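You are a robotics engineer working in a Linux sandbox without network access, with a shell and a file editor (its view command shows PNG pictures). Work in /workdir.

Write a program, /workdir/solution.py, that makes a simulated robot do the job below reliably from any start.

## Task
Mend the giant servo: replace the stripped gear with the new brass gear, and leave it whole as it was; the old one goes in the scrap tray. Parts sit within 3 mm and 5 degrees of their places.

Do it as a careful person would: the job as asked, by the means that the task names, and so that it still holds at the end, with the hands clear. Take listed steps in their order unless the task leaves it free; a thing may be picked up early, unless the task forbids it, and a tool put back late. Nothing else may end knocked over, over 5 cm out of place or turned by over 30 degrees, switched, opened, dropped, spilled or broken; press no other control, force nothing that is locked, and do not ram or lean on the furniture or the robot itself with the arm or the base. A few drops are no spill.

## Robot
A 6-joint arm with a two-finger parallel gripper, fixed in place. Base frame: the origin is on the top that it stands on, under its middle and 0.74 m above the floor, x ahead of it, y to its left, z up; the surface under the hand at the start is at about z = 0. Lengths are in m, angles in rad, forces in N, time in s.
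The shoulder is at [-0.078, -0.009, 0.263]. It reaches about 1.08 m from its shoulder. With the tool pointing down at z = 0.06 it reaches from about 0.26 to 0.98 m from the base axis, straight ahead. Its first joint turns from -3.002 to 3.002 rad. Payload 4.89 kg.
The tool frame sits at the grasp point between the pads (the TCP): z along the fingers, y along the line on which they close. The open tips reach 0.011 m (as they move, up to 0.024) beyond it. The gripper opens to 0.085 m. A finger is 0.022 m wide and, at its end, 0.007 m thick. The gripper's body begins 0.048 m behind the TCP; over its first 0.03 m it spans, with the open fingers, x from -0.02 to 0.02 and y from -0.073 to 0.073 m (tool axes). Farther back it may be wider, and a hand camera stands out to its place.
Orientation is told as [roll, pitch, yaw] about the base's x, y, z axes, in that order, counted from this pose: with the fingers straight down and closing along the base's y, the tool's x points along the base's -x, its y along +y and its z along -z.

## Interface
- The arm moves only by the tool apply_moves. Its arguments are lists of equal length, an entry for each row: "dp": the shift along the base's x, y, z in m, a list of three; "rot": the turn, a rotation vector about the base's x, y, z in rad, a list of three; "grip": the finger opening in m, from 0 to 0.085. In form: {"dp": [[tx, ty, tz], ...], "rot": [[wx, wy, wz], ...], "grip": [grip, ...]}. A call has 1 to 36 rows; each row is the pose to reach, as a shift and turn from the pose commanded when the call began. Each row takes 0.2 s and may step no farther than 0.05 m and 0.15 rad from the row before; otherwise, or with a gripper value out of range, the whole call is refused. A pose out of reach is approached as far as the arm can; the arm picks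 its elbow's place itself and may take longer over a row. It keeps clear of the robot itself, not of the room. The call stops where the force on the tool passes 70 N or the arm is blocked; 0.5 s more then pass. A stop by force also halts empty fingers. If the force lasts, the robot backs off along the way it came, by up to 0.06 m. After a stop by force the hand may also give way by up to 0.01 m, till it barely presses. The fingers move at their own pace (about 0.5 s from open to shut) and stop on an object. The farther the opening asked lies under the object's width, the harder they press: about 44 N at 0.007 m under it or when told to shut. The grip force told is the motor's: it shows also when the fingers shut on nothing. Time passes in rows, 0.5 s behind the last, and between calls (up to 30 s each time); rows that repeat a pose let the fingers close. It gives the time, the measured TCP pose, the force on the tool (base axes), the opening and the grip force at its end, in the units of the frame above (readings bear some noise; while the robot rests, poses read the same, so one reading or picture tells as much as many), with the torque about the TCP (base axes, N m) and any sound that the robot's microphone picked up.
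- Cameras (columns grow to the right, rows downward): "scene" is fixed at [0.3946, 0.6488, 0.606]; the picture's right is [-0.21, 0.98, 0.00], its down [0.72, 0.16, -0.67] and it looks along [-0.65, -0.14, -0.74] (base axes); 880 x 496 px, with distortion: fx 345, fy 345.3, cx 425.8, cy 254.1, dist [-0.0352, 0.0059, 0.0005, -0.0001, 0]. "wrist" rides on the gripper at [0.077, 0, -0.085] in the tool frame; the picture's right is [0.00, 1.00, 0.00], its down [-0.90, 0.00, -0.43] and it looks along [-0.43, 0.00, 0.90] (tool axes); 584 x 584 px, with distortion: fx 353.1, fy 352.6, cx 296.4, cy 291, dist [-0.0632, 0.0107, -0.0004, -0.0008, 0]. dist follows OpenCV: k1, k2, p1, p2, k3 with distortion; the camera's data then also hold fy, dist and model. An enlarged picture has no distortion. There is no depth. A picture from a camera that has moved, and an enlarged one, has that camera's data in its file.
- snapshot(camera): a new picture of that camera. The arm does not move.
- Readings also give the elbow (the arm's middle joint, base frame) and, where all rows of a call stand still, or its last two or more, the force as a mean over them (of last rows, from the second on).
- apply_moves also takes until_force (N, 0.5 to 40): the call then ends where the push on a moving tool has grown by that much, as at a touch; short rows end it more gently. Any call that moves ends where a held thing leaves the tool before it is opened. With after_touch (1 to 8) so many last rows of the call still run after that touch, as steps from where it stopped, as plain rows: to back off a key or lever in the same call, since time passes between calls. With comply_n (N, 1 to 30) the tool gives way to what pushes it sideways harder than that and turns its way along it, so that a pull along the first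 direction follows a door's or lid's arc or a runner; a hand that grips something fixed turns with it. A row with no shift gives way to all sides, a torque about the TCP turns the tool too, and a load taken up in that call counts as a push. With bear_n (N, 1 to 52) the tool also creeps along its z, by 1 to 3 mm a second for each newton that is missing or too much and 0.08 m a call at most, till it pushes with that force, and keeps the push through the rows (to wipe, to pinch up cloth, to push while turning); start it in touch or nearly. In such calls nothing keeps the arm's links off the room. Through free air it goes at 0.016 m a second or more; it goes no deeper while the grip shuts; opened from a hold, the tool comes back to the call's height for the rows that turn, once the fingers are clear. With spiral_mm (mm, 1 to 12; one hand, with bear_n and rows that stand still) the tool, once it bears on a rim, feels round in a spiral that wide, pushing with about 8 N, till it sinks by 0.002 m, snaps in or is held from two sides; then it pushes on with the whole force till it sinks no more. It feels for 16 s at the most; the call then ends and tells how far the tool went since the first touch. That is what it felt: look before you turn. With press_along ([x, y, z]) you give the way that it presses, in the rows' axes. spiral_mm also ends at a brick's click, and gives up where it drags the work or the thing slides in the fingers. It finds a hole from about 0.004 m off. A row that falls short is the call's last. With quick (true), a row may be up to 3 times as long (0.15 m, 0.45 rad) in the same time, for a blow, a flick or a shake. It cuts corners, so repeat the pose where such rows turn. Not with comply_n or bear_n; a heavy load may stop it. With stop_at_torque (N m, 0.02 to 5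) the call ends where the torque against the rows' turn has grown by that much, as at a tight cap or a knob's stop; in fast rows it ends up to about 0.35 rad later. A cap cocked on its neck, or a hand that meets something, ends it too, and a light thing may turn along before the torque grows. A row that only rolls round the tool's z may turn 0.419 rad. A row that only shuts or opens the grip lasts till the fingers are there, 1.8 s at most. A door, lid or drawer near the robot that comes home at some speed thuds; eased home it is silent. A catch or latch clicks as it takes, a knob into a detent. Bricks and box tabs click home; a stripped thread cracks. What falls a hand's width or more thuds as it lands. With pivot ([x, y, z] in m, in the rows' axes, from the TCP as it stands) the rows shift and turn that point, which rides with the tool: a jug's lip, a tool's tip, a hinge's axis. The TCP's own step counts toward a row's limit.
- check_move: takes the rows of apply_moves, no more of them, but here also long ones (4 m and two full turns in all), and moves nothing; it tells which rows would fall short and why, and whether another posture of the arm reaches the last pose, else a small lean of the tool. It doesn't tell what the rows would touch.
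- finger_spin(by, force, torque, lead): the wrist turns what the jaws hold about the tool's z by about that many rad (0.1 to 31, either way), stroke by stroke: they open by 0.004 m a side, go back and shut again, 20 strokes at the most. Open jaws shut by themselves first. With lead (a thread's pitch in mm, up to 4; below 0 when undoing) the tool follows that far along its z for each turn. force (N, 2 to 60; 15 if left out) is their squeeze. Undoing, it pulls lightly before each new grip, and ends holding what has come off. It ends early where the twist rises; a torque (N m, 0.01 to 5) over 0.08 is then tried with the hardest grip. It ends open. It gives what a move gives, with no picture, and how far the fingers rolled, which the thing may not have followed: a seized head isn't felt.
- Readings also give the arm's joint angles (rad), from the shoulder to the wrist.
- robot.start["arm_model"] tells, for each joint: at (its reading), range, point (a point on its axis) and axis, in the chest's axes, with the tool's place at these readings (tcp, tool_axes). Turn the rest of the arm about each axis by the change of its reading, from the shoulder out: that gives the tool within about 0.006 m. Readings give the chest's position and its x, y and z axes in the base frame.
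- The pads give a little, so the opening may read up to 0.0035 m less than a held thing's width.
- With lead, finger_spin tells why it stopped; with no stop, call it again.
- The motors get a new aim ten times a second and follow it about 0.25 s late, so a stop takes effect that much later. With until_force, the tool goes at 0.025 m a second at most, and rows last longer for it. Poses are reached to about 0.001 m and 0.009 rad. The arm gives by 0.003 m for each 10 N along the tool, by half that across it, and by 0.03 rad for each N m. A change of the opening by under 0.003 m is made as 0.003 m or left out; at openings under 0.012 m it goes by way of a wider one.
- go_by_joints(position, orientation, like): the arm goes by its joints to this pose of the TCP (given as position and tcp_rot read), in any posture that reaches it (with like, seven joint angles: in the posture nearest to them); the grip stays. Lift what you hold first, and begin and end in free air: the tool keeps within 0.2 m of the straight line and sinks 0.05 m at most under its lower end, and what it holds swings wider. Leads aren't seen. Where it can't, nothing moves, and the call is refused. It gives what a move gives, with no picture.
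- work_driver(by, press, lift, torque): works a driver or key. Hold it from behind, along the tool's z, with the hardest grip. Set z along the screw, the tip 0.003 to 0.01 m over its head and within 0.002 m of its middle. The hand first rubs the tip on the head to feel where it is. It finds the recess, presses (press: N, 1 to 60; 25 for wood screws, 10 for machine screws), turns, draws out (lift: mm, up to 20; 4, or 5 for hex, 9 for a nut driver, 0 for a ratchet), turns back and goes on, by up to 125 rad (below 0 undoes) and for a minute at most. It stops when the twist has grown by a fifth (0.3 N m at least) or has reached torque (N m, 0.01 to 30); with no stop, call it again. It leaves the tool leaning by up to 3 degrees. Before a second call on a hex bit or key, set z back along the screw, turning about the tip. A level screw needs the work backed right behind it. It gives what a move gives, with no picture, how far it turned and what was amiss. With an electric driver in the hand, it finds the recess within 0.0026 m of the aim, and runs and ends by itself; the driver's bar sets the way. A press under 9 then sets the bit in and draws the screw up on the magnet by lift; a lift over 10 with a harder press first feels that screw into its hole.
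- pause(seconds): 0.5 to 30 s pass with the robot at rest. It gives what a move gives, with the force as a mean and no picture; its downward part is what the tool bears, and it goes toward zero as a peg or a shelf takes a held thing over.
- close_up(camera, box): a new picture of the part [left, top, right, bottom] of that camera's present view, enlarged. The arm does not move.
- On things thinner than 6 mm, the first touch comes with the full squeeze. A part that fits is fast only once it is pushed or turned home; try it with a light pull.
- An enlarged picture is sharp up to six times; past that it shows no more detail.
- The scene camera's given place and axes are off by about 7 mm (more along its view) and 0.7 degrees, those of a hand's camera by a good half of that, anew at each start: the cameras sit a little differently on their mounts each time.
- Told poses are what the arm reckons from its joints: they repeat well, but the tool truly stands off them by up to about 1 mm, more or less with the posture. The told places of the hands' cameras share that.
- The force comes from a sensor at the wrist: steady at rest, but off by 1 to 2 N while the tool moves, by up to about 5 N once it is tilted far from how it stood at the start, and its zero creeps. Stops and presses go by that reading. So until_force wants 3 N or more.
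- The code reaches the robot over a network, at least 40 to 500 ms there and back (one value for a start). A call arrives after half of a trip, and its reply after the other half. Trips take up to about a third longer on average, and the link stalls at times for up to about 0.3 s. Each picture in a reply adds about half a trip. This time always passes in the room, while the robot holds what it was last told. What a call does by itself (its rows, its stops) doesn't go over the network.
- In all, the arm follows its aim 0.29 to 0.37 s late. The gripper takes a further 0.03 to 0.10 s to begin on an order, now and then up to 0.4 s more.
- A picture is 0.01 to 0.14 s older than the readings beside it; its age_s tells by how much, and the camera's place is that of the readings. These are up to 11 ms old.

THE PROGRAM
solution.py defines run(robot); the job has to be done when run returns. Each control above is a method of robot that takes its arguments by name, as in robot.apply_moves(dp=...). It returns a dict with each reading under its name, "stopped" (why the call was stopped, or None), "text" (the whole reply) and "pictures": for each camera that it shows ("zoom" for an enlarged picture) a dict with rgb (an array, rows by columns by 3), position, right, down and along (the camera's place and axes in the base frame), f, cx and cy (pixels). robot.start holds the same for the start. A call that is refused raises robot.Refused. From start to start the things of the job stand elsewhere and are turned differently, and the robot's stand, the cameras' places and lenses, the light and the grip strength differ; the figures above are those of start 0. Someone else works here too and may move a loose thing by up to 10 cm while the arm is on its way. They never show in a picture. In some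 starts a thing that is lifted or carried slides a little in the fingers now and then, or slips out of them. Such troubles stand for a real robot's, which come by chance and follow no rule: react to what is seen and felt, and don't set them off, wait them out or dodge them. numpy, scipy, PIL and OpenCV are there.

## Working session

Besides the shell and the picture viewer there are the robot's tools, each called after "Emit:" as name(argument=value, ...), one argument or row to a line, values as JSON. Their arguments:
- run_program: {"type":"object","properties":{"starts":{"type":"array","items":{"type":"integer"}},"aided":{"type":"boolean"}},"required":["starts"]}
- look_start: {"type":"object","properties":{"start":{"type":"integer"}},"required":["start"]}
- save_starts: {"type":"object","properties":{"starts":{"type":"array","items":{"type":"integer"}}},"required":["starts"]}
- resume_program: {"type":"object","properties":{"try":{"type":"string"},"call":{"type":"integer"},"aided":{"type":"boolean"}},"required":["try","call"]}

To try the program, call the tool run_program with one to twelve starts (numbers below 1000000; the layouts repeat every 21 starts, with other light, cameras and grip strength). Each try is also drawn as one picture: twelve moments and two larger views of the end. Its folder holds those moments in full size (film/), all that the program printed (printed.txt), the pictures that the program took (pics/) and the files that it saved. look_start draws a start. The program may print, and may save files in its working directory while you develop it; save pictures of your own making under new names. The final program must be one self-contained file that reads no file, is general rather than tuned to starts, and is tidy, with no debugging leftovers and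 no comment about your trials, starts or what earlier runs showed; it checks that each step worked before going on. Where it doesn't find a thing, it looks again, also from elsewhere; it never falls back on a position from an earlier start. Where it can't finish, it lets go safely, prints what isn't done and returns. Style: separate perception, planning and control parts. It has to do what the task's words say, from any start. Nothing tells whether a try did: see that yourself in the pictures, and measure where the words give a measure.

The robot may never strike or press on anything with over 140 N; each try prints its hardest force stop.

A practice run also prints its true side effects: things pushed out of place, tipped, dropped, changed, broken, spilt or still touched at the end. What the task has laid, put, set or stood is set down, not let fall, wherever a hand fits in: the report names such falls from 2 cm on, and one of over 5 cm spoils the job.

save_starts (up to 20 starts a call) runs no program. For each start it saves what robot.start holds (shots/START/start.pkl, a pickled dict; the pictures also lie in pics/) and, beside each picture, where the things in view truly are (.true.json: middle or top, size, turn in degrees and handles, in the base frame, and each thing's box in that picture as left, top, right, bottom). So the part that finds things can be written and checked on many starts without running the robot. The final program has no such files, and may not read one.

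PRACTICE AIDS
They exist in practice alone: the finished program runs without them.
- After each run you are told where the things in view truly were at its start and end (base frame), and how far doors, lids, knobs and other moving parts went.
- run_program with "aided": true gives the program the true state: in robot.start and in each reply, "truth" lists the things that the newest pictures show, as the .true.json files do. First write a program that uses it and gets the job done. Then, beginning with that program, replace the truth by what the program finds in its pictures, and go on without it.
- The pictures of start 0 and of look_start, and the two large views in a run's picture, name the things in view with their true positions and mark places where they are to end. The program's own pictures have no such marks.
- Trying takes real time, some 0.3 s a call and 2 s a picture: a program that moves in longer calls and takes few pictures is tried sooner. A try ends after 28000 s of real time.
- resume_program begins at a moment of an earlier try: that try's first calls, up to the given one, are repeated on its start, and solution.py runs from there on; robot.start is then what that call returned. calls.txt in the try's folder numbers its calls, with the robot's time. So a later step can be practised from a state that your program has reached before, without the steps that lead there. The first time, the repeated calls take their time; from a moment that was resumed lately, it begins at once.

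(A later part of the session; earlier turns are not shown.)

```bash
cd /workdir; cat dev/src/6_* dev/src/7_*
```

```text
# ======================================================================= Planning

DOWN = np.diag([-1.0, 1.0, -1.0])
CARRY_HEIGHT = 0.135      # of the TCP over the table; a held part then clears the servo
SURVEY_HEIGHT = 0.33
PITCHES = (-38 * DEG, 53 * DEG)      # beyond these the camera or the wrist would come near the table
BITES = np.array([(0, 4), (4, 3), (-4, 3), (7, 3), (-7, 3), (8.5, 2), (-8.5, 2)]) * MM      # across and into the pads


class Trouble(Exception):
    """A step did not work out."""


class NoWay(Trouble):
    """No pose of the tool is both free and in reach."""


class Stuck(Trouble):
    """A step did not work out, and trying it again would not help."""


def tool_axes(yaw, pitch=0.0):
    """The tool's axes with the fingers down, pitched about the line on which they close."""
    return turn_z(yaw) @ turn((0, pitch, 0)) @ DOWN


def tool_yaw(tool):
    return Pose(R=tool.R @ DOWN).yaw


def tool_lean(tool):
    """The rotation vector that leans the tool from straight down."""
    return turn_vector(tool.R @ tool_axes(tool_yaw(tool)).T)


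def way_out(tool):
    """The steepest way up along which open fingers stay to both sides of what is between them."""
    return unit(UP - tool.R[:, 1] * tool.R[2, 1])


class Kinematics:
    """The arm's joints, in the posture that it starts in."""
    MARGIN = 0.2

    def __init__(self, start):
        model = start["arm_model"]
        chest = Pose(start["chest position"], np.array(start["chest axes"]).T)
        limits = np.array(model["range"])
        moving = limits[:, 1] > limits[:, 0]
        self.low, self.high = (limits[moving] + (self.MARGIN, -self.MARGIN)).T
        self.at = np.array(model["at"])[moving]
        self.points, self.axes = chest(model["point"])[moving], unit(np.array(model["axis"])[moving] @ chest.R.T)
        self.home = chest @ Pose(model["tcp"], Rotation.from_matrix(np.array(model["tool_axes"]).T).as_matrix())

    def _forward(self, angles):
        frame, points, axes = Pose(), [], []
        for point, axis, R in zip(self.points, self.axes, turn(self.axes * (angles - self.at)[:, None])):
            points.append(frame(point))
            axes.append(frame.R @ axis)
            frame = frame @ Pose(point - R @ point, R)
        return frame @ self.home, np.array(points), np.array(axes)

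    def outward(self, point):
        return unit((point - self.points[0]) * (1, 1, 0))

    def solve(self, goal):
        """The joint angles that put the tool at a goal, or None if it is out of reach."""
        a, b = self.outward(self.home.p), self.outward(goal.p)
        swing = np.arctan2(np.cross(a, b)[2], a @ b)
        angles = self.at.copy()
        angles[0] += swing * self.axes[0, 2]
        angles[-1] += wrap(tool_yaw(goal) - tool_yaw(self.home) - swing) * self.axes[-1, 2]
        for _ in range(20):
            tool, points, axes = self._forward(angles)
            error = np.r_[goal.p - tool.p, 0.3 * turn_vector(goal.R @ tool.R.T)]
            if np.linalg.norm(error) < 1e-4:
                angles[[0, -1]] = wrap(angles[[0, -1]])
                return angles if ((angles >= self.low) & (angles <= self.high)).all() else None
            jacobian = np.c_[np.cross(axes, tool.p - points), 0.3 * axes].T
            step = np.linalg.solve(jacobian.T @ jacobian + 1e-5 * np.eye(len(angles)), jacobian.T @ error)
            angles += step / max(1.0, np.abs(step).max() / 0.5)
            angles[1:-1] = np.clip(angles[1:-1], self.low[1:-1], self.high[1:-1])
        return None

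    def reaches(self, *goals):
        return all(self.solve(goal) is not None for goal in goals)

    def wrist_joints(self, tool):
        """Where the last three joints are, and the forearm's end; None if the pose is out of reach."""
        angles = self.solve(tool)
        if angles is None:
            return None
        points = self._forward(angles)[1]
        return np.vstack([points[-3:], 0.75 * points[-3] + 0.25 * points[-4]])

    def way(self, start, goal, step, swing):
        """Poses along the straight line to a goal, turning the way round that the wrist can."""
        spin = wrap(tool_yaw(goal) - tool_yaw(start))
        ends = (self.solve(start), self.solve(goal)) if abs(spin) > 0.2 else (None,)
        if all(end is not None for end in ends):
            by_joints = (ends[1] - ends[0])[[0, -1]] @ self.axes[[0, -1], 2]
            spin = by_joints + wrap(spin - by_joints)
        yaw, lean, more = tool_yaw(start), tool_lean(start), tool_lean(goal) - tool_lean(start)
        count = int(max(np.linalg.norm(goal.p - start.p) / step, (abs(spin) + np.linalg.norm(more)) / swing)) + 1
        return [Pose(start.p + share * (goal.p - start.p), turn(lean + share * more) @ tool_axes(yaw + share * spin))
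                for share in np.arange(1, count + 1) / count]

    def leanings(self, point):
        """Turns that lean the tool ever farther away from the base, which gains reach."""
        return [turn(np.cross(self.outward(point), UP) * angle * DEG) for angle in range(0, 41, 5)]

    def view(self, point, height, yaw, pitch=0.0):
        """A reachable pose at a height over a point, with the fingers pointing at it."""
        for lean in self.leanings(point):
            R = lean @ tool_axes(yaw, pitch)
            tool = Pose(point + R[:, 2] * height / R[2, 2], R)
            if self.reaches(tool):
                return tool
        return None


class Planner:
    """Chooses poses of the tool. can_go tells whether the arm would pass through poses clear of its own body."""

    def __init__(self, kinematics, can_go, bench, heading):
        self.kinematics, self.can_go, self.bench, self.heading = kinematics, can_go, bench, heading
        self.failed_grips = []

    def clearance(self, tool, gap, load=None, but=None, slack=0.0):
        """How far the hand and its load stay from all but the table and the given part; slack is for the map."""
        hand = hand_shape(round(gap, 3))
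        points = [hand.surface, WRIST.surface] + ([load.held(load.part.shape.surface)] if load else [])
        points = tool(np.vstack(points))
        gaps = [self.bench.map.clearance(points) + slack]
        low = points[points[:, 2] < self.bench.table + 0.11]
        for shape, pose in self.bench.bodies(but) if len(low) else ():
            gaps.append(shape.distance(pose.inverse()(low)).min())
            if gaps[-1] < 0.008:
                gaps.append(hand.distance((tool.inverse() @ pose)(shape.surface)).min())
        joints = self.kinematics.wrist_joints(tool) if np.linalg.norm(tool_lean(tool)) > 22 * DEG else None
        if joints is not None:
            gaps += [self.bench.map.clearance(joints) - 0.05, joints[:, 2].min() - self.bench.table - 0.1]
        return min(gaps)

    def carrying(self, tool):
        return Pose((*tool.p[:2], max(tool.p[2], self.bench.table + CARRY_HEIGHT)), tool.R)

    def reaches(self, tool):
        return self.kinematics.reaches(tool, self.carrying(tool)) and self.can_go(self.carrying(tool), tool)

    def route(self, start, goal, gap, load):
        """The poses over a start and over a goal between which the hand passes clear of everything."""
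        enough = max(0.0, min(0.01, self.clearance(start, gap, load), self.clearance(goal, gap, load)) - 0.002)
        routes = []
        for height in np.arange(CARRY_HEIGHT, SURVEY_HEIGHT + 0.01, 0.04):
            ends = [pose.raised(max(0.0, self.bench.table + height - pose.p[2])) for pose in (start, goal)]
            if routes and not self.kinematics.reaches(*ends):
                break
            way = self.kinematics.way(*ends, step=0.03, swing=0.3)
            room = min((self.clearance(tool, gap, load) for tool in way[:-1]), default=1.0)
            if room > enough:
                return ends
            routes.append((room, ends))
        return max(routes, key=lambda item: item[0])[1]

    def view(self, point, height, gap, load=None, yaw=None):
        """A pose over a point of the table, no lower than a height, from which the camera sees it."""
        point = np.array([*point[:2], self.bench.table])
        for higher in (0.0, 0.05, 0.1, 0.2, -0.06):
            for offset in (0, 0.5, -0.5, 1.0, -1.0, 1.5, -1.5):
                tool = self.kinematics.view(point, height + higher, (self.heading if yaw is None else yaw) + offset)
                if tool is not None and self.clearance(tool, gap, load) > 0.01 and self.can_go(tool):
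                    return tool
        raise NoWay("there is no free pose to look from")

    @staticmethod
    def grip(part, place, yaw, pitch=0.0):
        """The tool's pose for holding an upright part; the more it is pitched, the nearer to the pads' low corner."""
        R, hold, slope = tool_axes(yaw, pitch), part.hold, max(abs(np.sin(pitch)), 1e-6)
        to_corner = np.clip((hold.height - part.tips - 0.0015) / slope, 0.003, FINGER_WIDTH / 2)
        to_tips = (hold.height - part.tips - to_corner * slope) / np.cos(pitch)
        on_pad = ((to_corner - FINGER_WIDTH / 2) * np.sign(R[2, 0]), 0, tip_reach(hold.width) - to_tips)
        return Pose(hold.centre(place) - R @ on_pad, R)

    def square(self, part, place):
        """The yaw at which to hold a part so that it goes back as it was with the hand's usual heading."""
        return self.heading + (0.0 if part.any_turn else wrap(place.yaw - self.bench.seats[part].yaw))

    def plain_grips(self, part, place):
        """(cost, tool pose, hold) of the grips on an upright part."""
        for offset in np.arange(-180, 180, 10 if part.round else 180) * DEG:
            for pitch in np.arange(-35, 50, 7) * DEG:
                cost = 0.002 * abs(offset) + 0.012 * (offset != 0 and not part.any_turn)
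                tool = self.grip(part, place, self.square(part, place) + offset, pitch)
                yield cost + 0.03 * abs(pitch) + 0.008 * (pitch != 0), tool, part.hold
                if pitch == 0:
                    for aside in (-0.005, 0.005):
                        yield cost + 0.003, tool @ Pose((aside, 0, 0)), part.hold

    @staticmethod
    def closing_lines(part, hold, place):
        """The directions in which the fingers can close on a fallen part."""
        level = turn_z(np.arctan2(*place.R[1::-1, 2]))[:, 1]
        lines = turn(np.outer(np.arange(24) * 15 * DEG, place.R[:, 2])) @ level
        lines = lines if part.round else np.outer((1, -1), place.R[:, hold.across])
        return lines[np.abs(lines[:, 2]) < 0.6]

    def bite(self, part, place, hold, R):
        """The tool's pose with the given axes that gets most of a hold between the pads, and how far off centre."""
        skin = place(part.shape.surface)
        floor = min(self.bench.table, skin[:, 2].min())
        for aside, depth in BITES:
            tool = Pose(hold.centre(place) - R @ (aside, 0, tip_reach(hold.width) - depth), R)
            over_table = tool(hand_shape(hold.width).surface)[:, 2].min() - floor
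            if over_table > 0.0006 and hand_shape(hold.width + 0.004).distance(tool.inverse()(skin)).min() > 0.0006:
                return tool, abs(aside)
        return None, None

    def rescue_grips(self, part, place):
        """(cost, tool pose, hold) of the grips on a fallen part; those that can right it farthest cost least."""
        for hold in part.rescues:
            for line in self.closing_lines(part, hold, place):
                down = unit(line * line[2] - UP)
                for pitch in np.linspace(*PITCHES, 14):
                    axes = np.c_[np.cross(line, down), line, down] @ turn((0, pitch, 0))
                    tool, aside = self.bite(part, place, hold, axes)
                    for tilt, release in self.releases(Load(part, hold, tool.inverse() @ place))[:1] if tool else ():
                        yield (0.03 * tilt + 0.008 * (pitch ** 2 + release ** 2) + aside + 0.1 * hold.width
                               + 0.02 * abs(line[2]) + 0.001 * abs(wrap(tool_yaw(tool) - self.heading))), tool, hold

    def choose_grip(self, part):
        """The tool's pose and the hold for the plainest grip on a part that the arm reaches and that has room."""
        place = self.bench.places[part]
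        if self.bench.seated(part):
            return self.grip(part, place, self.square(part, place)), part.hold
        options = self.plain_grips(part, place) if place.stands else self.rescue_grips(part, place)
        best, best_cost = None, np.inf
        for cost, tool, hold in sorted(options, key=lambda item: item[0]):
            if cost >= best_cost:
                break
            room = self.clearance(tool, hold.opening, but=part, slack=0.003)
            cost += 3 * max(0.0, 0.006 - room) + 0.02 * sum(tool.near(other) for other in self.failed_grips)
            if room > 0 and cost < best_cost and self.reaches(tool):
                best, best_cost = (tool, hold), cost
        if best is None:
            raise NoWay(f"there is no way to grip the {part.name}")
        return best

    @staticmethod
    def laying(load, point, R):
        """The tool's pose, with the given axes, that lays its load on a point of a level top."""
        place = Pose(R=R) @ load.held
        return Pose(point - (*load.part.middle(place)[:2], place(load.part.shape.surface)[:, 2].min()), R)

    def releases(self, load):
        """(tilt of the load, pitch of the tool) at which it can be let go on a level top, the most upright first."""
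        axis, found = DOWN @ load.held.R[:, 2], []
        for tilt in np.array(load.part.rests) * DEG:
            for pitch in sorted({*wrap(np.array([tilt, -tilt]) - np.arctan2(axis[0], axis[2]))}, key=abs):
                if PITCHES[0] <= pitch <= PITCHES[1]:
                    tool = self.laying(load, np.zeros(3), tool_axes(0, pitch))
                    if tool(hand_shape(load.hold.width).surface)[:, 2].min() > 0.0003:
                        found.append((tilt, pitch))
        return found

    def fits(self, load, spot, tool):
        """Whether a part can be laid at a spot with the tool's pose and be taken from there again."""
        part, place = load.part, Pose(spot, (tool @ load.held).upright().R)
        again = self.grip(part, place, self.heading if load.rescued else self.square(part, place))
        return (self.bench.map.room[self.bench.map.cells(spot)] > part.radius + 0.012
                and self.clearance(tool, load.hold.opening, load) > 0.008
                and self.clearance(again, load.hold.opening) > 0.008
                and self.kinematics.reaches(again.shifted(0.02 * self.kinematics.outward(spot)))
                and self.reaches(tool))

    def choose_spot(self, load):
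        """A roomy spot of bare table near the servo, and the tool's pose that lays the load there."""
        part, table_map = load.part, self.bench.map
        spots, room = table_map.points[::5, ::5].reshape(-1, 3), table_map.room[::5, ::5].ravel()
        for shape, pose in self.bench.bodies():
            room = np.minimum(room, shape.distance(pose.inverse()(spots + UP * 0.004)))
        away = np.linalg.norm(spots - self.bench.servo.p, axis=1)
        cost = away + 3 * np.maximum(0.0, part.radius + (0.07 if load.rescued else 0.04) - room) + 0.3 * (
            (spots - self.bench.servo.p) @ self.kinematics.outward(self.bench.servo.p))
        usable = np.flatnonzero((room > part.radius + 0.012) & (away < 0.26))
        for _, pitch in self.releases(load) + [(None, 0.0)]:
            for offset in (0, 0.8, -0.8, 1.6, -1.6, 2.4, -2.4):
                for spot in spots[usable[np.argsort(cost[usable])][:200:4 if load.rescued else 1]]:
                    tool = self.laying(load, spot, tool_axes(self.heading + offset, pitch))
                    if self.fits(load, spot, tool):
                        return spot, tool
        raise NoWay(f"there is no free spot for the {part.name}")

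    def level_pitch(self, load):
        """The tool's pitch at which its load stands as nearly upright as it can."""
        return next((pitch for _, pitch in self.releases(load)), 0.0)

    def into_tray(self, load):
        """The tool's pose that sets its load on the tray's floor, leaning no more than the reach demands."""
        tray, pitch = self.bench.tray, self.level_pitch(load)
        spots = sorted(((x, y, 0.004) for x in (0, -0.014, 0.014, -0.027, 0.027) for y in (0, -0.012, 0.012)),
                       key=lambda spot: np.hypot(*spot[:2]))
        for lean in self.kinematics.leanings(tray.p):
            for spot in tray(spots):
                for offset in (0, 0.5, -0.5, 1.0, -1.0, 1.6, -1.6):
                    tool = self.laying(load, spot, lean @ tool_axes(self.heading + offset, pitch))
                    if not self.kinematics.reaches(tool, self.carrying(tool)):
                        break
                    if self.clearance(tool.raised(0.004), load.hold.opening, load) > 0.003 and self.reaches(tool):
                        return tool
        raise NoWay("there is no way into the tray")

    def into_seat(self, load):
        """The tool's pose that puts its load in its seat, or None if it is held too far askew for that."""
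        part, seat = load.part, self.bench.seats[load.part]
        yaw = (Pose(R=tool_axes(self.heading)) @ load.held).yaw
        tool = Pose(seat.p, turn_z(yaw + wrap(seat.yaw - yaw, part.period))) @ load.held.inverse()
        askew = abs(wrap(tool_yaw(tool) - self.heading)) > 6 * DEG + part.period % np.pi / 2
        leans = np.linalg.norm(tool_lean(tool)) > 6 * DEG
        return None if load.rescued or askew or leans or not self.kinematics.reaches(tool) else tool
# ======================================================================= Control

class Dropped(Trouble):
    """The held part has left the fingers."""

    def __init__(self, part, pose):
        super().__init__(f"the {part.name} slipped out of the fingers")
        self.part, self.pose = part, pose


class Arm:
    """Moves the tool to poses in the base frame and keeps track of what it holds."""

    def __init__(self, robot):
        self.robot, self.reading = robot, robot.start
        self.kinematics = Kinematics(robot.start)
        self.lean = np.eye(3)
        self.opening = min(self.gap, WIDEST)
        self.load = None
        self.sounds = ""
        self._aim = self.told

    @property
    def told(self):
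        return Pose(self.reading["position"], Rotation.from_euler("xyz", self.reading["tcp_rot"]).as_matrix() @ DOWN)

    @property
    def pose(self):
        """The measured pose, with the error of the tool's tilt taken out."""
        return self.told.leaned(self.lean)

    @property
    def aim(self):
        return self._aim.leaned(self.lean)

    @property
    def gap(self):
        return self.reading["finger_gap"]

    @property
    def force(self):
        return np.array(self.reading["force"])

    def _way(self, goals, step, swing):
        poses = [self._aim]
        for goal in goals:
            goal = goal.leaned(self.lean.T)
            if np.linalg.norm(goal.p - poses[-1].p) + np.linalg.norm(goal.R - poses[-1].R) > 1e-5:
                poses += self.kinematics.way(poses[-1], goal, step, swing)
        return poses

    def _rows(self, poses):
        return {"dp": [(pose.p - self._aim.p).tolist() for pose in poses],
                "rot": [turn_vector(pose.R @ self._aim.R.T).tolist() for pose in poses],
                "grip": [self.opening] * len(poses)}

    def can_go(self, *goals):
        """Asks the robot whether it would get through the goals; only it knows where its own body is."""
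        return "would fall short" not in self.robot.check_move(**self._rows(self._way(goals, 0.1, 0.5)))["text"]

    def _send(self, poses, **options):
        start = self._aim
        self.reading = self.robot.apply_moves(**self._rows(poses), **options)
        self._aim = poses[-1]
        self.sounds += "".join(line for line in self.reading["text"].splitlines() if line.startswith("heard"))
        stop, told = self.reading["stopped"] or "", self.told
        touched = "as was asked" in stop
        if touched:
            along = unit(poses[-1].p - start.p)
            nearest = min(poses, key=lambda pose: np.linalg.norm(pose.p - told.p))
            self._aim = Pose(start.p + along * ((told.p - start.p) @ along), nearest.R)
        astray = not told.near(self._aim, 0.015, 0.06)
        if astray or (stop and not touched) or "spiral_mm" in options:
            self._aim = told
        self._check_load()
        if (astray or stop) and not touched and "spiral_mm" not in options:
            raise Trouble(f"the arm did not get there ({stop or 'out of reach'})")
        return touched

    def _check_load(self):
        load = self.load
        if load and (self.gap < load.hold.width - 0.004 or "left the tool" in (self.reading["stopped"] or "")):
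            self.load = None
            raise Dropped(load.part, self.pose @ load.held)

    def move(self, *goals, step=0.04, touch=None, rest=0):
        """Goes through the goals in straight lines, or until a touch of so many N; tells if there was one."""
        poses = self._way(goals, step, 0.13)
        poses = poses[1:] + poses[-1:] * rest
        options = {"until_force": touch} if touch else {}
        return any(self._send(poses[first:first + 22], **options) for first in range(0, len(poses), 22))

    def lower(self, goal, touch, beyond=0.003, up=UP):
        """Sinks gently to a little under a goal; tells how far over it there was a touch, or None."""
        far = (self.aim.p - goal.p) @ up > 0.012
        touched = far and self.move(goal.shifted(0.006 * up), step=0.005, touch=touch + 2)
        touched = touched or self.move(goal.shifted(-beyond * up), step=0.002, touch=touch)
        return (self.pose.p - goal.p) @ up if touched else None

    def feel_for_hole(self):
        self._send([self._aim] * 10, bear_n=6, spiral_mm=3)

    def ease_off(self, free):
        """Comes up until the tool bears no more than the force that it read when it was free."""
        for _ in range(4):
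            excess = (self.force - free)[2]
            if excess < 3:
                break
            self.move(self.aim.raised(0.0003 * excess), step=0.002, rest=1)

        self.opening = float(np.clip(opening, 0, WIDEST))
        self._send([self._aim])

    def release(self, opening):
        self.load = None
        self.set_grip(opening)

    def wait(self, seconds):
        self.reading = self.robot.pause(seconds=seconds)
        self._check_load()


class Eye:
    """The hand camera."""

    def __init__(self, robot, arm):
        self.robot, self.arm = robot, arm
        self.lens = View(robot.start["pictures"]["wrist"])
        self.mount = arm.told.inverse() @ self.lens.pose

    def place(self, view):
        """Gives a view its pose from the tool's, and the hand as what covers it."""
        view.tool = self.arm.pose
        view.pose = view.tool @ self.mount
        view.covers = [(hand_shape(round(self.arm.gap, 4)), view.tool)]
        return view

    def wide(self):
        view = self.place(View(self.robot.snapshot(camera="wrist")["pictures"]["wrist"]))
        if self.arm.load:
            view.covers.append((self.arm.load.part.shape, view.tool @ self.arm.load.held))
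        return view

    def close(self, point, radius):
        """An enlarged view of what lies within a radius of a point."""
        camera = self.arm.pose @ self.mount
        half = np.clip(self.lens.f * radius / max(camera.inverse()(point)[2], 0.05), 49, self.lens.size.min() / 2 - 1)
        middle = np.clip(self.lens.project(point, camera), half, self.lens.size - 1 - half)
        box = [int(side) for side in (*(middle - half), *(middle + half))]
        return self.place(View(self.robot.close_up(camera="wrist", box=box)["pictures"]["zoom"]))
```

```bash
cd /workdir; cat dev/src/8_*
```

```text
# ======================================================================= Job

OVER_EVERYTHING = 0.38
SURE = 0.42               # the share of a part's edges that has to be met
ATTEMPTS = 7


class Lookout:
    """Takes the hand to where it can see, and keeps the picture of the bench up to date."""

    def __init__(self, robot, arm):
        self.robot, self.arm, self.eye = robot, arm, Eye(robot, arm)
        self.bench = self.planner = None
        self.last_seen, self.fallen = {}, set()

    def fly(self, goal):
        """Goes to a goal high over everything, before anything is known of the table."""
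        start = self.arm.aim
        for share in (0.0, 0.1, 0.2, 0.3, 0.5):
            over = Pose((*(start.p + share * (goal.p - start.p))[:2], max(start.p[2], OVER_EVERYTHING)), start.R)
            if self.arm.can_go(over, goal):
                self.arm.move(over, goal, rest=1)
                return True
        return False

    def servo_hints(self):
        """Rough poses of what may be the servo: from the fixed camera first, then from looking round."""
        def ranked(view):
            found = [find_servo(view, spot) for spot in colour_spots(view, "teal", 0.04, 0.0005, 0.01)[:10]]
            return [pose for met, pose in sorted(found, key=lambda item: -item[0])[:2] if met > 0.3]

        post = self.arm.aim
        yield from ranked(View(self.robot.start["pictures"]["scene"]))
        for angle in np.array([0, 60, 120, 180, -120, -60]) * DEG:
            tool = Pose((*post.p[:2], OVER_EVERYTHING), tool_axes(tool_yaw(post) + angle, -0.45))
            if self.arm.kinematics.reaches(tool) and self.fly(tool):
                yield from ranked(self.eye.wide())

    def find_servo(self):
        """Finds the servo, calibrates the hand camera on it and maps the table round it."""
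        self.arm.set_grip(WIDEST)
        for hint in self.servo_hints():
            point = hint.p * (1, 1, 0)
            tools = [self.arm.kinematics.view(point, SURVEY_HEIGHT, hint.yaw + offset)
                     for offset in (0, np.pi, np.pi / 2, -np.pi / 2)]
            if not any(tool and self.fly(tool) for tool in tools):
                continue
            wide = self.eye.wide()
            spots = colour_spots(wide, "teal", 0.04, 0.001, 0.008)
            for spot in sorted(spots, key=lambda spot: np.linalg.norm(spot - point))[:5]:
                met, servo = find_servo(self.eye.close(spot, 0.16), spot)
                if met > 0.6 and self.calibrate(servo, wide):
                    return
        raise Trouble("the servo is not to be seen")

    def calibrate(self, servo, wide):
        kinematics = self.arm.kinematics
        flipped = not kinematics.reaches(Pose(servo((0, 0, 0.1)), tool_axes(servo.yaw)))
        heading = servo.yaw + np.pi * flipped
        self.adopt(servo, heading, wide)
        views, middle = [], servo((0, 0, 0.05))
        for offset, pitch in ((-1.2, 0), (1.2, 0), (0, -0.35), (0, 0.35), (0, 0)):
            tool = kinematics.view(middle, 0.105, heading + offset, pitch)
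            if tool is not None and self.planner.clearance(tool, self.arm.gap) > 0.01 and self.arm.can_go(tool):
                self.travel(tool)
                views.append(self.eye.close(middle, 0.075))
        if len(views) < 2:
            return False
        mount, lean, found, met = calibrate(views, servo, self.eye.mount)
        if met < 0.55:
            return False
        self.eye.mount, self.arm.lean = mount, lean
        wide.pose = wide.tool.leaned(lean) @ mount
        self.adopt(found, heading + wrap(found.yaw - servo.yaw), wide)
        return True

    def adopt(self, servo, heading, wide):
        self.bench = Bench(servo)
        self.planner = Planner(self.arm.kinematics, self.arm.can_go, self.bench, heading)
        self.read_table(wide)

    def travel(self, goal):
        """Goes up, across and, watching the force, down to a goal."""
        up, over = self.planner.route(self.arm.aim, goal, self.arm.gap, self.arm.load)
        self.arm.move(up, over, rest=2)
        if over.p[2] > goal.p[2] and self.arm.move(goal, step=0.005, touch=8, rest=1):
            raise Trouble("something is in the hand's way")

    def read_table(self, view):
        """Updates the map from a wide view; tells whether the tray showed in it."""
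        others = [body for body in self.bench.bodies() if body[0] is not TRAY]
        fit, tray = find_tray(view, self.bench.table, others)
        if fit > 0.75:
            self.bench.tray = tray
        self.bench.map.update(view, self.bench.bodies())
        return fit > 0.75

    def survey(self, point, height=CARRY_HEIGHT, yaw=None):
        """Looks at the table round a point; returns the view and whether the tray showed in it."""
        self.travel(self.planner.view(point, height, self.arm.gap, self.arm.load, yaw))
        view = self.eye.wide()
        return view, self.read_table(view)

    def sight(self, part, guess, radius):
        """Looks closely for a part within a radius of a guess, and notes its place if it is there."""
        view = self.eye.close(part.middle(guess), 1.3 * part.radius + radius)
        met, pose = (find_standing if guess.stands else find_lying)(view, part, guess, radius, self.bench)
        seen = met > (SURE if guess.stands else 0.7 * part.sure)
        if seen:
            self.bench.places[part] = pose
        return seen

    def examine(self, part, floor, radius):
        """Looks from three sides for a part that lies any way up near a pose, and notes its place if it is there."""
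        views, height = [], 0.16 + floor.p[2] - self.bench.table
        try:
            for offset in (-1.3, 0, 1.3):
                self.travel(self.planner.view(floor.p, height, self.arm.gap, yaw=self.planner.heading + offset))
                views.append(self.eye.close(part.middle(floor), 1.3 * part.radius + radius))
        except NoWay:
            return False
        met, pose = find_fallen(views, part, floor, radius, self.bench)
        seen = met > part.sure * (0.85 if self.bench.map.shows_something(part.middle(pose)) else 1.0)
        if seen:
            self.bench.places[part] = part.turned_like(pose.upright(), self.bench.seats[part]) if pose.stands else pose
            self.fallen.discard(part)
        return seen

    def lose(self, part, pose):
        """Notes that a part was last at a pose and may lie any way up now."""
        self.bench.places.pop(part, None)
        self.last_seen[part] = pose
        self.fallen.add(part)

    def search_spots(self, part, view, last):
        """(pose, radius) of the places where a missing part may be, the likeliest first."""
        around, area = np.array([*last.p[:2], self.bench.table]), np.pi * part.radius ** 2
        likely = self.bench.map.things(0.25 * area, 5 * area)
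        if part.colour:
            likely += colour_spots(view, part.colour, self.bench.table + part.height / 2, 0.1 * area, 2 * area)
        steps = np.arange(-2, 3) * 0.08
        tiles = [around + (x, y, 0) for x in steps for y in steps]
        tiles = [around] + [tile for tile in tiles if self.bench.map.room[self.bench.map.cells(tile)] < 0.05]

        def on_table(spots, least, most, radius):
            spots = sorted((np.linalg.norm((spot - around)[:2]), *spot[:2]) for spot in spots)
            poses = [Pose((x, y, self.bench.table), last.R) for away, x, y in spots if least <= away < most]
            return [(pose, radius) for pose in poses if view.contains(view.project(pose.p), 10)]

        seat, tray, known = self.bench.seats[part], self.bench.tray, []
        if part in self.last_seen:
            known = [(seat, 0.008), (Pose((*self.bench.servo.p[:2], seat.p[2]), seat.R), 0.045)]
            known += [(tray.raised(0.004), 0.05)] if tray else []
            known.sort(key=lambda spot: np.linalg.norm((spot[0].p - around)[:2]) + spot[1])
        near, far = on_table(likely, 0, 0.12, 0.03), on_table(likely, 0.12, 0.3, 0.03)
        return near + known + far + on_table(tiles, 0, 0.3, 0.045)

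    def search(self, part):
        """Looks for a part that is not where it was: first for it upright, unless it fell, then any way up."""
        if part in self.bench.places:
            self.last_seen[part] = self.bench.places.pop(part)
        last = self.last_seen.get(part, self.bench.servo)
        rounds = [(look, offset) for look in (self.sight, self.examine) for offset in (0, 1.3, -1.3)]
        for look, offset in rounds[3 * (part in self.fallen or not last.stands):]:
            view, looked = self.survey(last.p, SURVEY_HEIGHT, self.planner.heading + offset)[0], []
            for guess, radius in self.search_spots(part, view, last.upright()):
                if all(np.linalg.norm(guess.p - spot) > 0.55 * span or span < radius for spot, span in looked):
                    looked.append((guess.p, radius))
                    if look(part, guess, radius):
                        self.bench.map.update(view, self.bench.bodies())
                        return
        raise Stuck(f"the {part.name} is not to be seen")

    def hover(self, part, grip):
        """The tool's pose over a grip, with the fingertips clear of the part."""
        place = self.bench.places[part]
        top = max(place(part.shape.surface)[:, 2].max() + 0.016, self.bench.table + 0.036)
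        tips = grip(hand_shape(part.hold.width).surface)[:, 2].min()
        return grip.shifted(way_out(grip) * (top - tips))

    def locate(self, part):
        """Measures a part from just over it, with the fingers open; returns the tool's pose and the hold for it."""
        for _ in range(4):
            if part not in self.bench.places:
                self.search(part)
            if not self.bench.seated(part):
                view, _ = self.survey(self.bench.places[part].p, CARRY_HEIGHT + 0.05 * self.bench.on_servo(part))
                if not self.sight(part, self.bench.places[part], 0.02):
                    self.search(part)
                    continue
                self.bench.map.update(view, self.bench.bodies())
            expected = self.bench.places[part]
            grip, hold = self.planner.choose_grip(part)
            self.arm.opening = hold.opening
            self.travel(self.hover(part, grip))
            if not self.sight(part, expected, 0.008):
                self.search(part)
                continue
            place = self.bench.places[part]
            shift = hold.centre(place) - hold.centre(expected)
            turned = 0.0 if part.round else Pose(R=place.R @ expected.R.T).yaw
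            turned = turned if place.stands else wrap(turned, np.pi)
            if np.linalg.norm(shift) < 0.004 and abs(turned) < 5 * DEG:
                return grip.shifted(shift).leaned(turn_z(turned)), hold
        raise Trouble(f"the {part.name} does not stay where it was seen")

    def locate_tray(self):
        around = (self.bench.tray or self.bench.servo).p
        for height, offset in ((CARRY_HEIGHT + 0.02, 0), (0.25, 0), (SURVEY_HEIGHT, 1.3), (SURVEY_HEIGHT, -1.3)):
            if self.survey(around, height, self.planner.heading + offset)[1]:
                return
        raise Trouble("the scrap tray is not to be seen")

    def measure_load(self):
        """Measures how a part that is held in the usual way sits in the fingers."""
        load = self.arm.load
        if not load.rescued:
            view = self.eye.close(load.part.middle(self.arm.pose @ load.held), 1.3 * load.part.radius + 0.009)
            met, held = find_held(view, load)
            if met > 0.8 * SURE:
                load.held = held


class Job:
    def __init__(self, robot):
        self.arm = Arm(robot)
        self.look = Lookout(robot, self.arm)
        self.steps = [
            ("find the servo", self.look.find_servo),
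            ("take off the horn disc", lambda: self.remove(HORN)),
            ("take off the gear cover", lambda: self.remove(COVER)),
            ("take out the output gear", lambda: self.remove(OUTPUT_GEAR)),
            ("put the stripped gear in the scrap tray", self.scrap),
            ("fit the brass gear", lambda: self.install(NEW_GEAR)),
            ("put back the output gear", lambda: self.install(OUTPUT_GEAR)),
            ("put back the gear cover", lambda: self.install(COVER)),
            ("put back the horn disc", lambda: self.install(HORN)),
            ("see that the stripped gear is still in the tray", self.check_tray)]
        self.untouched = {HORN, OUTPUT_GEAR, OLD_GEAR}

    @property
    def bench(self):
        return self.look.bench

    @property
    def planner(self):
        return self.look.planner

    def note_turn(self, part):
        """Keeps how a part was turned in its seat, so that it or its spare goes back the same way."""
        if part in self.untouched and self.bench.seated(part):
            self.untouched.remove(part)
            seat = Pose(self.bench.seats[part].p, turn_z(self.bench.places[part].yaw))
            self.bench.seats[NEW_GEAR if part is OLD_GEAR else part] = seat

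    def close_on(self, grip, hold):
        """Goes down to a grip and shuts the fingers; tells whether they hold something of the right width."""
        up = way_out(grip)
        self.arm.move(grip.shifted(up * ((self.arm.aim.p - grip.p) @ up)), step=0.004, rest=1)
        early = self.arm.lower(grip, touch=4, beyond=0.0, up=up)
        if early is not None:
            if early > 0.002:
                return False
            self.arm.move(self.arm.aim.raised(0.0007), rest=1)
        self.arm.set_grip(hold.width - 0.012)
        return abs(self.arm.gap - hold.width) < 0.0025

    def pick(self, part):
        grip, hold = self.look.locate(part)
        self.note_turn(part)
        if not self.close_on(grip, hold):
            self.planner.failed_grips.append(grip)
            self.arm.set_grip(hold.opening)
            self.arm.move(self.look.hover(part, self.arm.aim), step=0.005, touch=30)
            if not self.bench.places[part].stands:
                self.look.lose(part, self.bench.places[part])
            raise Trouble(f"the fingers did not get hold of the {part.name}")
        on_servo = self.bench.on_servo(part)
        held = self.arm.pose.inverse() @ self.bench.places.pop(part)
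        self.arm.load = Load(part, hold, held.shifted((0, -hold.centre(held)[1], 0)))
        start = self.arm.aim
        if (self.arm.move(start.raised(0.008), step=0.002, touch=30)
                or on_servo and self.arm.move(start.raised(part.engages + 0.005), step=0.005, touch=20)):
            self.let_go()
            raise Trouble(f"the {part.name} does not come free")

    def fetch(self, part, usable):
        """Gets a part into the fingers, setting it down and taking it anew until it sits in them usably."""
        for _ in range(6):
            if not self.arm.load:
                self.pick(part)
            if usable(self.arm.load):
                return
            self.set_aside()
        raise Trouble(f"the {part.name} cannot be stood upright")

    def let_go(self):
        load = self.arm.load
        self.bench.places[load.part] = self.arm.pose @ load.held
        self.arm.release(load.hold.opening)

    def confirm(self, part, place, plainly=True):
        """Backs the open hand away from a part just let go at a place, and sees how it came to rest."""
        self.arm.move(self.look.hover(part, self.arm.aim), step=0.01, rest=2)
        if not (plainly and self.look.sight(part, place.upright(), 0.008)):
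            self.look.lose(part, place)
            self.look.search(part)

    def set_down(self, tool):
        self.arm.move(Pose((*tool.p[:2], self.arm.aim.p[2]), tool.R), step=0.004, rest=1)
        height = self.arm.lower(tool, touch=3, beyond=0.005)
        if height is None or height > 0.005:
            raise Trouble(f"the {self.arm.load.part.name} did not touch down where it should")
        self.let_go()

    def set_aside(self):
        """Lays the held part on a free spot of the table, as nearly upright as it can."""
        load = self.arm.load
        ahead = turn_z(self.planner.heading) @ (load.part.radius + 0.02, 0, 0)
        for _ in range(4):
            spot, tool = self.planner.choose_spot(load)
            self.look.survey(spot + ahead)
            if self.planner.fits(load, spot, tool):
                break
        else:
            raise Trouble(f"no spot stays free for the {load.part.name}")
        self.look.travel(tool.raised(0.035))
        if not load.rescued:
            self.look.measure_load()
            tool = self.planner.laying(load, spot, tool_axes(tool_yaw(tool), self.planner.level_pitch(load)))
        self.set_down(tool)
        self.confirm(load.part, self.bench.places[load.part], plainly=not load.rescued)

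    def remove(self, part):
        if not self.arm.load:
            if part not in self.bench.places:
                self.look.search(part)
            if not self.bench.on_servo(part):
                return
            self.pick(part)
        self.set_aside()

    def scrap(self):
        try:
            self.fetch(OLD_GEAR, lambda load: not load.rescued)
        except NoWay:
            if self.bench.in_tray(OLD_GEAR):
                return
            raise
        for _ in range(4):
            before = self.bench.tray
            self.look.locate_tray()
            if before and np.linalg.norm(before.p - self.bench.tray.p) < 0.01:
                break
        self.look.measure_load()
        tool = self.planner.into_tray(self.arm.load)
        self.look.travel(tool.raised(0.03))
        self.set_down(tool)
        if not self.seen_in_tray():
            raise Trouble("the stripped gear is not in the tray")

    def seen_in_tray(self):
        self.look.locate_tray()
        floor = self.bench.tray.raised(0.004)
        seen = self.look.sight(OLD_GEAR, floor, 0.045) or self.look.examine(OLD_GEAR, floor, 0.045)
        return seen and self.bench.in_tray(OLD_GEAR)

    def check_tray(self):
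        if self.arm.load or not self.seen_in_tray():
            self.scrap()

    def install(self, part):
        if not self.arm.load and part not in self.bench.places:
            self.look.search(part)
        if self.bench.seated(part) and not part.push:
            return
        self.fetch(part, self.planner.into_seat)
        self.insert(part)
        self.let_go()
        self.confirm(part, self.bench.seats[part])
        if not self.bench.seated(part):
            raise Trouble(f"the {part.name} does not sit in its place")

    def seat_pose(self):
        tool = self.planner.into_seat(self.arm.load)
        if tool is None:
            raise Trouble(f"the {self.arm.load.part.name} sits askew in the fingers")
        return tool

    def height_over_seat(self):
        load = self.arm.load
        return (self.arm.pose @ load.held).p[2] - self.bench.seats[load.part].p[2]

    def insert(self, part):
        """Slides the held part down into its seat, and feels for the way in if it stops short."""
        over = part.engages + 0.004
        self.look.travel(self.seat_pose().raised(over + 0.004))
        self.look.measure_load()
        tool = self.seat_pose()
        self.arm.move(tool.raised(over), step=0.002, rest=2)
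        free, self.arm.sounds = self.arm.force, ""
        self.arm.lower(tool, touch=4)
        if self.goes_home(part, free):
            return
        self.look.measure_load()
        if self.height_over_seat() > 0.002:
            self.arm.feel_for_hole()
            self.arm.ease_off(free)
            self.arm.lower(self.arm.aim.raised(-self.height_over_seat()), touch=4)
        if not self.goes_home(part, free):
            raise Trouble(f"the {part.name} did not go into its place")

    def goes_home(self, part, free):
        """Whether the held part is right down in its seat; one that snaps in is pressed until it is heard to."""
        self.arm.ease_off(free)
        if not part.push:
            return self.height_over_seat() < 0.002
        for force in (part.push, part.push + 8):
            if "snap" not in self.arm.sounds and self.height_over_seat() < 0.0035:
                self.arm.move(self.arm.aim.raised(-0.015), step=0.002, touch=force)
                self.arm.ease_off(free)
        return "snap" in self.arm.sounds

    def back_off(self, trouble):
        """Takes the hand up after a trouble, and notes where a dropped part went."""
        try:
            if isinstance(trouble, Dropped):
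                self.look.lose(trouble.part, trouble.pose)
                self.arm.set_grip(max(trouble.part.hold.opening, self.arm.gap + 0.008))
                self.arm.wait(1.5)
            if self.planner:
                self.rise()
        except Dropped as dropped:
            self.back_off(dropped)

    def rise(self):
        if self.arm.move(self.planner.carrying(self.arm.aim), step=0.005, touch=30):
            raise Stuck("the hand is caught")

    def persist(self, step):
        for attempt in range(1, ATTEMPTS + 1):
            try:
                return step()
            except Trouble as trouble:
                self.back_off(trouble)
                if attempt == ATTEMPTS or isinstance(trouble, Stuck):
                    raise
                print(f"Trying again, since {trouble}.")

    def withdraw(self):
        """Sets down whatever is still held and takes the hand up."""
        if self.arm.load:
            try:
                self.set_aside()
            except Trouble:
                if self.arm.load:
                    self.arm.move(self.arm.aim.raised(self.bench.table - self.arm.aim.p[2]), step=0.004, touch=3)
                    self.let_go()
        if self.bench:
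            self.rise()
            self.arm.move(self.planner.view(self.bench.servo.p, 0.22, self.arm.gap))

    def run(self):
        left = list(self.steps)
        try:
            while left:
                self.persist(left[0][1])
                left.pop(0)
        except (Trouble, self.arm.robot.Refused) as trouble:
            print(f"Stopped, since {trouble}. Not done: {'; '.join(name for name, _ in left)}.")
        try:
            self.withdraw()
        except (Trouble, self.arm.robot.Refused) as trouble:
            print(f"The hand is not clear, since {trouble}.")
        if not left:
            print("The servo is mended and the stripped gear is in the scrap tray.")


def run(robot):
    Job(robot).run()
```

```bash
cd /workdir; cat dev/harness.py dev/drops.py dev/build.sh dev/lg.sh dev/sm.sh dev/sm2.sh; ls runs/024_start10 | head -80
```

```text
import sys, pickle as _pk, time as _time, traceback as _tb
np.set_printoptions(precision=2, suppress=True, linewidth=200)
_LOG=open('log.txt','w'); _T={}; _N=[0]; _S={}
_TN={'horn disc':'horn disc','gear cover':'gear cover','output gear':'output gear','stripped gear':'stripped gear','brass gear':'new brass gear'}
def _log(*a):
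    print('%6.1f'%_S.get('t',0),*a,file=_LOG); _LOG.flush()
class _Rob:
    def __init__(s,r): s._r=r; s.start=r.start; s.Refused=r.Refused; s._upd(r.start)
    def _upd(s,r):
        if 'time_s' in r: _S['t']=r['time_s']
        for t in r.get('truth',[]):
            if 'centre' not in t: continue
            o=_T.get(t['name']); job=_S.get('job'); held=job and job.arm.load and _TN[job.arm.load.part.name]
            if o and t['name'] not in (held,'rover wheel','rover motor') and np.linalg.norm(np.array(o['centre'])-t['centre'])>0.004: _log('TRUTHMOVED',t['name'],o['centre'],o['yaw'],'->',t['centre'],t['yaw'],t['tilt'])
            _T[t['name']]=t
    def __getattr__(s,n):
        f=getattr(s._r,n)
        def g(**k):
            r=f(**k); s._upd(r)
            if n=='apply_moves':
                extra=[l for l in r['text'].split('\n') if l.startswith(('heard','stopped')) or 'spiral_mm' in k and not ':' in l[:22]]
                _log('   mv',len(k['dp']),np.array(k['dp'][-1])*1e3,{a:b for a,b in k.items() if a not in('dp','rot','grip')},'p',r['position'],'F',r['force'],'gap',r['finger_gap'],[e[:70] for e in extra])
                if 'short' in r['text'] or np.linalg.norm(_S['job'].arm._aim.p+k['dp'][-1]-r['position'])>0.012 and not r['stopped']: _log('SHORT',r['text'].replace('\n',' ; ')[:900])
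            if n=='check_move' and 'short' in r['text']: _log('CHECK',r['text'][:150])
            if n in('snapshot','close_up'):
                _N[0]+=1; _S['pic']=r
            return r
        return g
def _true(part):
    t=_T.get(_TN[part.name])
    if t: return np.array(t['centre']),t
    return None,None
def _err(part,pose):
    c,t=_true(part); job=_S['job']
    if c is None: return ''
    if 'off' not in _S: return ''
    e=job.bench.servo.R.T@(part.middle(pose)-c-_S['off'])*1e3
    return 'err %s yaw %.1f tilt %.1f/%s'%(e,wrap(pose.yaw/DEG-t['yaw'],part.period/DEG),pose.tilt/DEG,t['tilt'])
def _save(tag,view,items,**extra):
    im=np.ascontiguousarray(view.rgb[:,:,::-1].astype(np.uint8))
    job=_S['job']
    if _S.get('pkl'): _pk.dump(dict(jpg=cv2.imencode('.png',im)[1],f=view.f,centre=view.centre,pose=(view.pose.p,view.pose.R),tool=(view.tool.p,view.tool.R),gap=job.arm.gap,truth=dict(_T),servo=(job.bench.servo.p,job.bench.servo.R) if job.bench else None,**extra),open('%03d_%s.pkl'%(_N[0],tag),'wb'))
    for shape,pose in items:
        for p in outline(view,shape,pose)[1]: cv2.circle(im,tuple(np.rint(p*16).astype(int)),12,(255,0,255),-1,cv2.LINE_AA,4)
    cv2.imwrite('%03d_%s.jpg'%(_N[0],tag),im)
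def _wrap(name,after):
    f=globals()[name]
    def g(*a,**k):
        t0=_time.process_time(); r=f(*a,**k); after(r,_time.process_time()-t0,*a,**k); return r
    globals()[name]=g
def _a(r,dt,view,part,guess,radius,bench):
    if sys._getframe(2).f_code.co_name=='find_fallen': return
    _log('rest',_N[0],part.name,'met %.2f'%r[0],'r',radius,'shift',(r[1].p-guess.p)*1e3,_err(part,r[1]),'%.1fs'%dt); _save('rest',view,[(part.shape,r[1])],part=part.name,guess=(guess.p,guess.R),radius=radius)
_wrap('find_standing',_a)
_wrap('find_lying',_a)
def _a(r,dt,views,part,floor,radius,covers):
    _log('fallen',_N[0],part.name,'met %.2f'%r[0],'at',_S['job'].bench.servo.inverse()(floor.p)*1e3,'r',radius,_err(part,r[1]),'%.1fs'%dt)
    for i,v in enumerate(views): _save('fal%d'%i,v,[(part.fallen,r[1])],part=part.name,guess=(floor.p,floor.R),radius=radius,bodies=[(p.name,q.p,q.R) for p,q in _S['job'].bench.places.items()])
_wrap('find_fallen',_a)
def _a(r,dt,view,load):
    part,held=load.part,load.held
    d=held.inverse()@r[1]
    _log('held',_N[0],part.name,'met %.2f'%r[0],'shift',(r[1].p-held.p)*1e3,'turn %.1f tilt %.1f'%(wrap(d.yaw,part.period)/DEG,d.tilt/DEG),_err(part,view.tool@r[1]),'%.1fs'%dt); _save('held',view,[(part.shape,view.tool@r[1])],part=part.name,held=(held.p,held.R))
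_wrap('find_held',_a)
def _a(r,dt,views,servo,mount):
    for i,v in enumerate(views): _save('cal%d'%i,v,[(WHOLE_SERVO,r[2])],guess=(servo.p,servo.R),mount=(mount.p,mount.R))
    if 'gear cover' in _T: _S['off']=r[2]((0,0,0.063))-_T['gear cover']['centre']
    _log('cal',len(views),'met %.2f'%r[3],'mount',(mount.inverse()@r[0]).p*1e3,'lean',turn_vector(r[1])/DEG,'servo',r[2].p*1e3,'%.1f'%(r[2].yaw/DEG),'off',_S.get('off',np.zeros(3))*1e3)
_wrap('calibrate',_a)
_wrap('find_servo',lambda r,dt,view,spot:_log('servo met %.2f'%r[0],r[1].p*1e3,'%.0f'%(r[1].yaw/DEG)))
_wrap('find_tray',lambda r,dt,*a:_log('tray fit %.2f'%r[0],r[1] and (r[1].p-_T.get('scrap tray',{}).get('centre',0))*1e3,'%.1fs'%dt))
_mu=TableMap.update
def _u(self,view,known):
    _mu(self,view,known)
    o=sample(view.rgb,view.project(self.points))[:,:,::-1].astype(np.uint8).copy()
    if self.depth is not None:
        o[self.depth>0]=o[self.depth>0]*0.6+(0,0,100); o[self.explained]=o[self.explained]*0.6+(100,0,0)
    cv2.imwrite('%03d_map.jpg'%_N[0],o); _save('wide',view,[])
TableMap.update=_u
def _trace(cls,name,show=None):
    f=getattr(cls,name)
    def g(self,*a,**k):
        t0=_time.process_time()
        if not show: _log('>',name,*[x.name for x in a if isinstance(x,Part)])
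        r=f(self,*a,**k)
        if show: _log('=',name,show(self,r),'%.1fs'%(_time.process_time()-t0))
        return r
    setattr(cls,name,g)
for _n in ('pick','set_aside','scrap','insert','goes_home','confirm','check_tray'): _trace(Job,_n)
for _n in ('locate','search','locate_tray'): _trace(Lookout,_n)
_trace(Planner,'choose_grip',lambda s,r:(round(wrap(tool_yaw(r[0])-s.heading)/DEG),round(-np.arcsin(r[0].R[2,0])/DEG*-1),r[1].width))
_trace(Planner,'choose_spot',lambda s,r:(s.bench.servo.inverse()(r[0])*1e3,round(wrap(tool_yaw(r[1])-s.heading)/DEG),'pitch',round(np.arcsin(r[1].R[2,0])/DEG),'tilt',round((r[1]@_S['job'].arm.load.held).tilt/DEG)))
_trace(Planner,'into_tray',lambda s,r:(s.bench.tray.inverse()(r.p)*1e3,round(wrap(tool_yaw(r)-s.heading)/DEG),round(Pose(R=r.R@DOWN).tilt/DEG)))
_trace(Planner,'route',lambda s,r:'%.0f %.0f'%((r[0].p[2]-s.bench.table)*1e3,(r[1].p[2]-s.bench.table)*1e3))
_trace(Job,'height_over_seat',lambda s,r:'%.1f lat %s'%(r*1e3,s.bench.servo.R.T@((s.arm.pose@s.arm.load.held).p-s.bench.seats[s.arm.load.part].p)*1e3))
_bo=Job.back_off
def _b(self,t):
    _log('TROUBLE',t,[(_T[n]['centre'],_T[n]['tilt']) for p,n in _TN.items() if p in str(t) and n in _T],self.arm.told.p*1e3); _bo(self,t)
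Job.back_off=_b
def run(robot):
    rob=_Rob(robot); job=Job(rob); _S['job']=job; _S['pkl']=True
    try: job.run()
    except Exception: _tb.print_exc(file=_LOG); _LOG.flush(); print(_tb.format_exc()[-900:])
    print('t',_S['t'],'pics',_N[0],'cpu %.0f'%_time.process_time())

# ---- injected drops (practice only)
_RNG=np.random.default_rng(); _HAZ=float(1/70); _MAXDROPS=5; _DATASET=False
_S['drops']=0
_ga=_Rob.__getattr__
def _ga2(s,n):
    g=_ga(s,n)
    if n!='apply_moves': return g
    def h(**k):
        job=_S['job']; arm=job.arm
        if arm.load and _S['drops']<_MAXDROPS and k.get('until_force',8) in (8,) and len(k['dp'])>1 and 'bear_n' not in k:
            part=arm.load.part; width=arm.load.hold.width; fast='until_force' not in k
            for i in range(len(k['dp'])):
                if _RNG.random()<_HAZ*(3 if fast else 1):
                    _S['drops']+=1
                    m=min(len(k['dp']),i+3); k2=dict(k)
                    k2['dp']=k['dp'][:m]; k2['rot']=k['rot'][:m]; k2['grip']=k['grip'][:i]+[min(0.085,width+0.012)]*(m-i)
                    r=g(**k2)
                    r=g(dp=[[0,0,0]],rot=[[0,0,0]],grip=[k['grip'][0]])
                    r=dict(r); r['stopped']='the held thing left the tool'
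                    _log('INJECT',part.name,'row',i,'of',len(k['dp']),'fast' if fast else 'slow',job.bench.servo.inverse()(r['position'])*1e3)
                    return r
        return g(**k)
    return h
_Rob.__getattr__=_ga2
#!/bin/bash
# build.sh [harness]
cd /workdir/dev
python3 - "$@" <<'PY'
import glob,sys
s='\n\n'.join(open(f).read() for f in sorted(glob.glob('src/*.py')))
open('sol.py','w').write(s)
if len(sys.argv)>1:
    if sys.argv[1]!='clean': s+='\n\n'+''.join(open(f).read() for f in sys.argv[1:])
    open('../solution.py','w').write(s)
PY
#!/bin/bash
grep -v -e '   mv' -e route -e 'servo met' -e 'tray fit' -e '> ' "$1/log.txt" | sed 's/  */ /g' | cut -c1-170
#!/bin/bash
for d in /workdir/runs/$1_start*; do echo == $(basename $d) $(tail -1 $d/printed.txt); /workdir/dev/lg.sh $d | grep -e TROUBLE -e TRUTHMOVED -e Error | grep -v 'gear motor'; /workdir/dev/lg.sh $d | grep height_over | uniq -f1 | awk '{printf "%s | ", substr($0,index($0,"seat")+5)}' | sed 's/0.0s//g'; echo; done
#!/bin/bash
for d in /workdir/runs/$1_start*; do echo == $(basename $d) $(tail -2 $d/printed.txt | cut -c1-60); /workdir/dev/lg.sh $d | grep -e INJECT -e LANDED -e TROUBLE -e Error | grep -v 'slipped out'; done
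002_map.jpg
002_wide.jpg
002_wide.pkl
007_cal0.jpg
007_cal0.pkl
007_cal1.jpg
007_cal1.pkl
007_cal2.jpg
007_cal2.pkl
007_cal3.jpg
007_cal3.pkl
007_cal4.jpg
007_cal4.pkl
007_map.jpg
007_wide.jpg
007_wide.pkl
008_rest.jpg
008_rest.pkl
009_map.jpg
009_wide.jpg
009_wide.pkl
010_held.jpg
010_held.pkl
011_rest.jpg
011_rest.pkl
012_rest.jpg
012_rest.pkl
013_map.jpg
013_wide.jpg
013_wide.pkl
014_held.jpg
014_held.pkl
015_rest.jpg
015_rest.pkl
016_rest.jpg
016_rest.pkl
017_map.jpg
017_wide.jpg
017_wide.pkl
018_map.jpg
018_wide.jpg
018_wide.pkl
021_fal0.jpg
021_fal0.pkl
021_fal1.jpg
021_fal1.pkl
021_fal2.jpg
021_fal2.pkl
024_fal0.jpg
024_fal0.pkl
024_fal1.jpg
024_fal1.pkl
024_fal2.jpg
024_fal2.pkl
027_fal0.jpg
027_fal0.pkl
027_fal1.jpg
027_fal1.pkl
027_fal2.jpg
027_fal2.pkl
030_fal0.jpg
030_fal0.pkl
030_fal1.jpg
030_fal1.pkl
030_fal2.jpg
030_fal2.pkl
033_fal0.jpg
033_fal0.pkl
033_fal1.jpg
033_fal1.pkl
033_fal2.jpg
033_fal2.pkl
036_fal0.jpg
036_fal0.pkl
036_fal1.jpg
036_fal1.pkl
036_fal2.jpg
036_fal2.pkl
039_fal0.jpg
039_fal0.pkl
```

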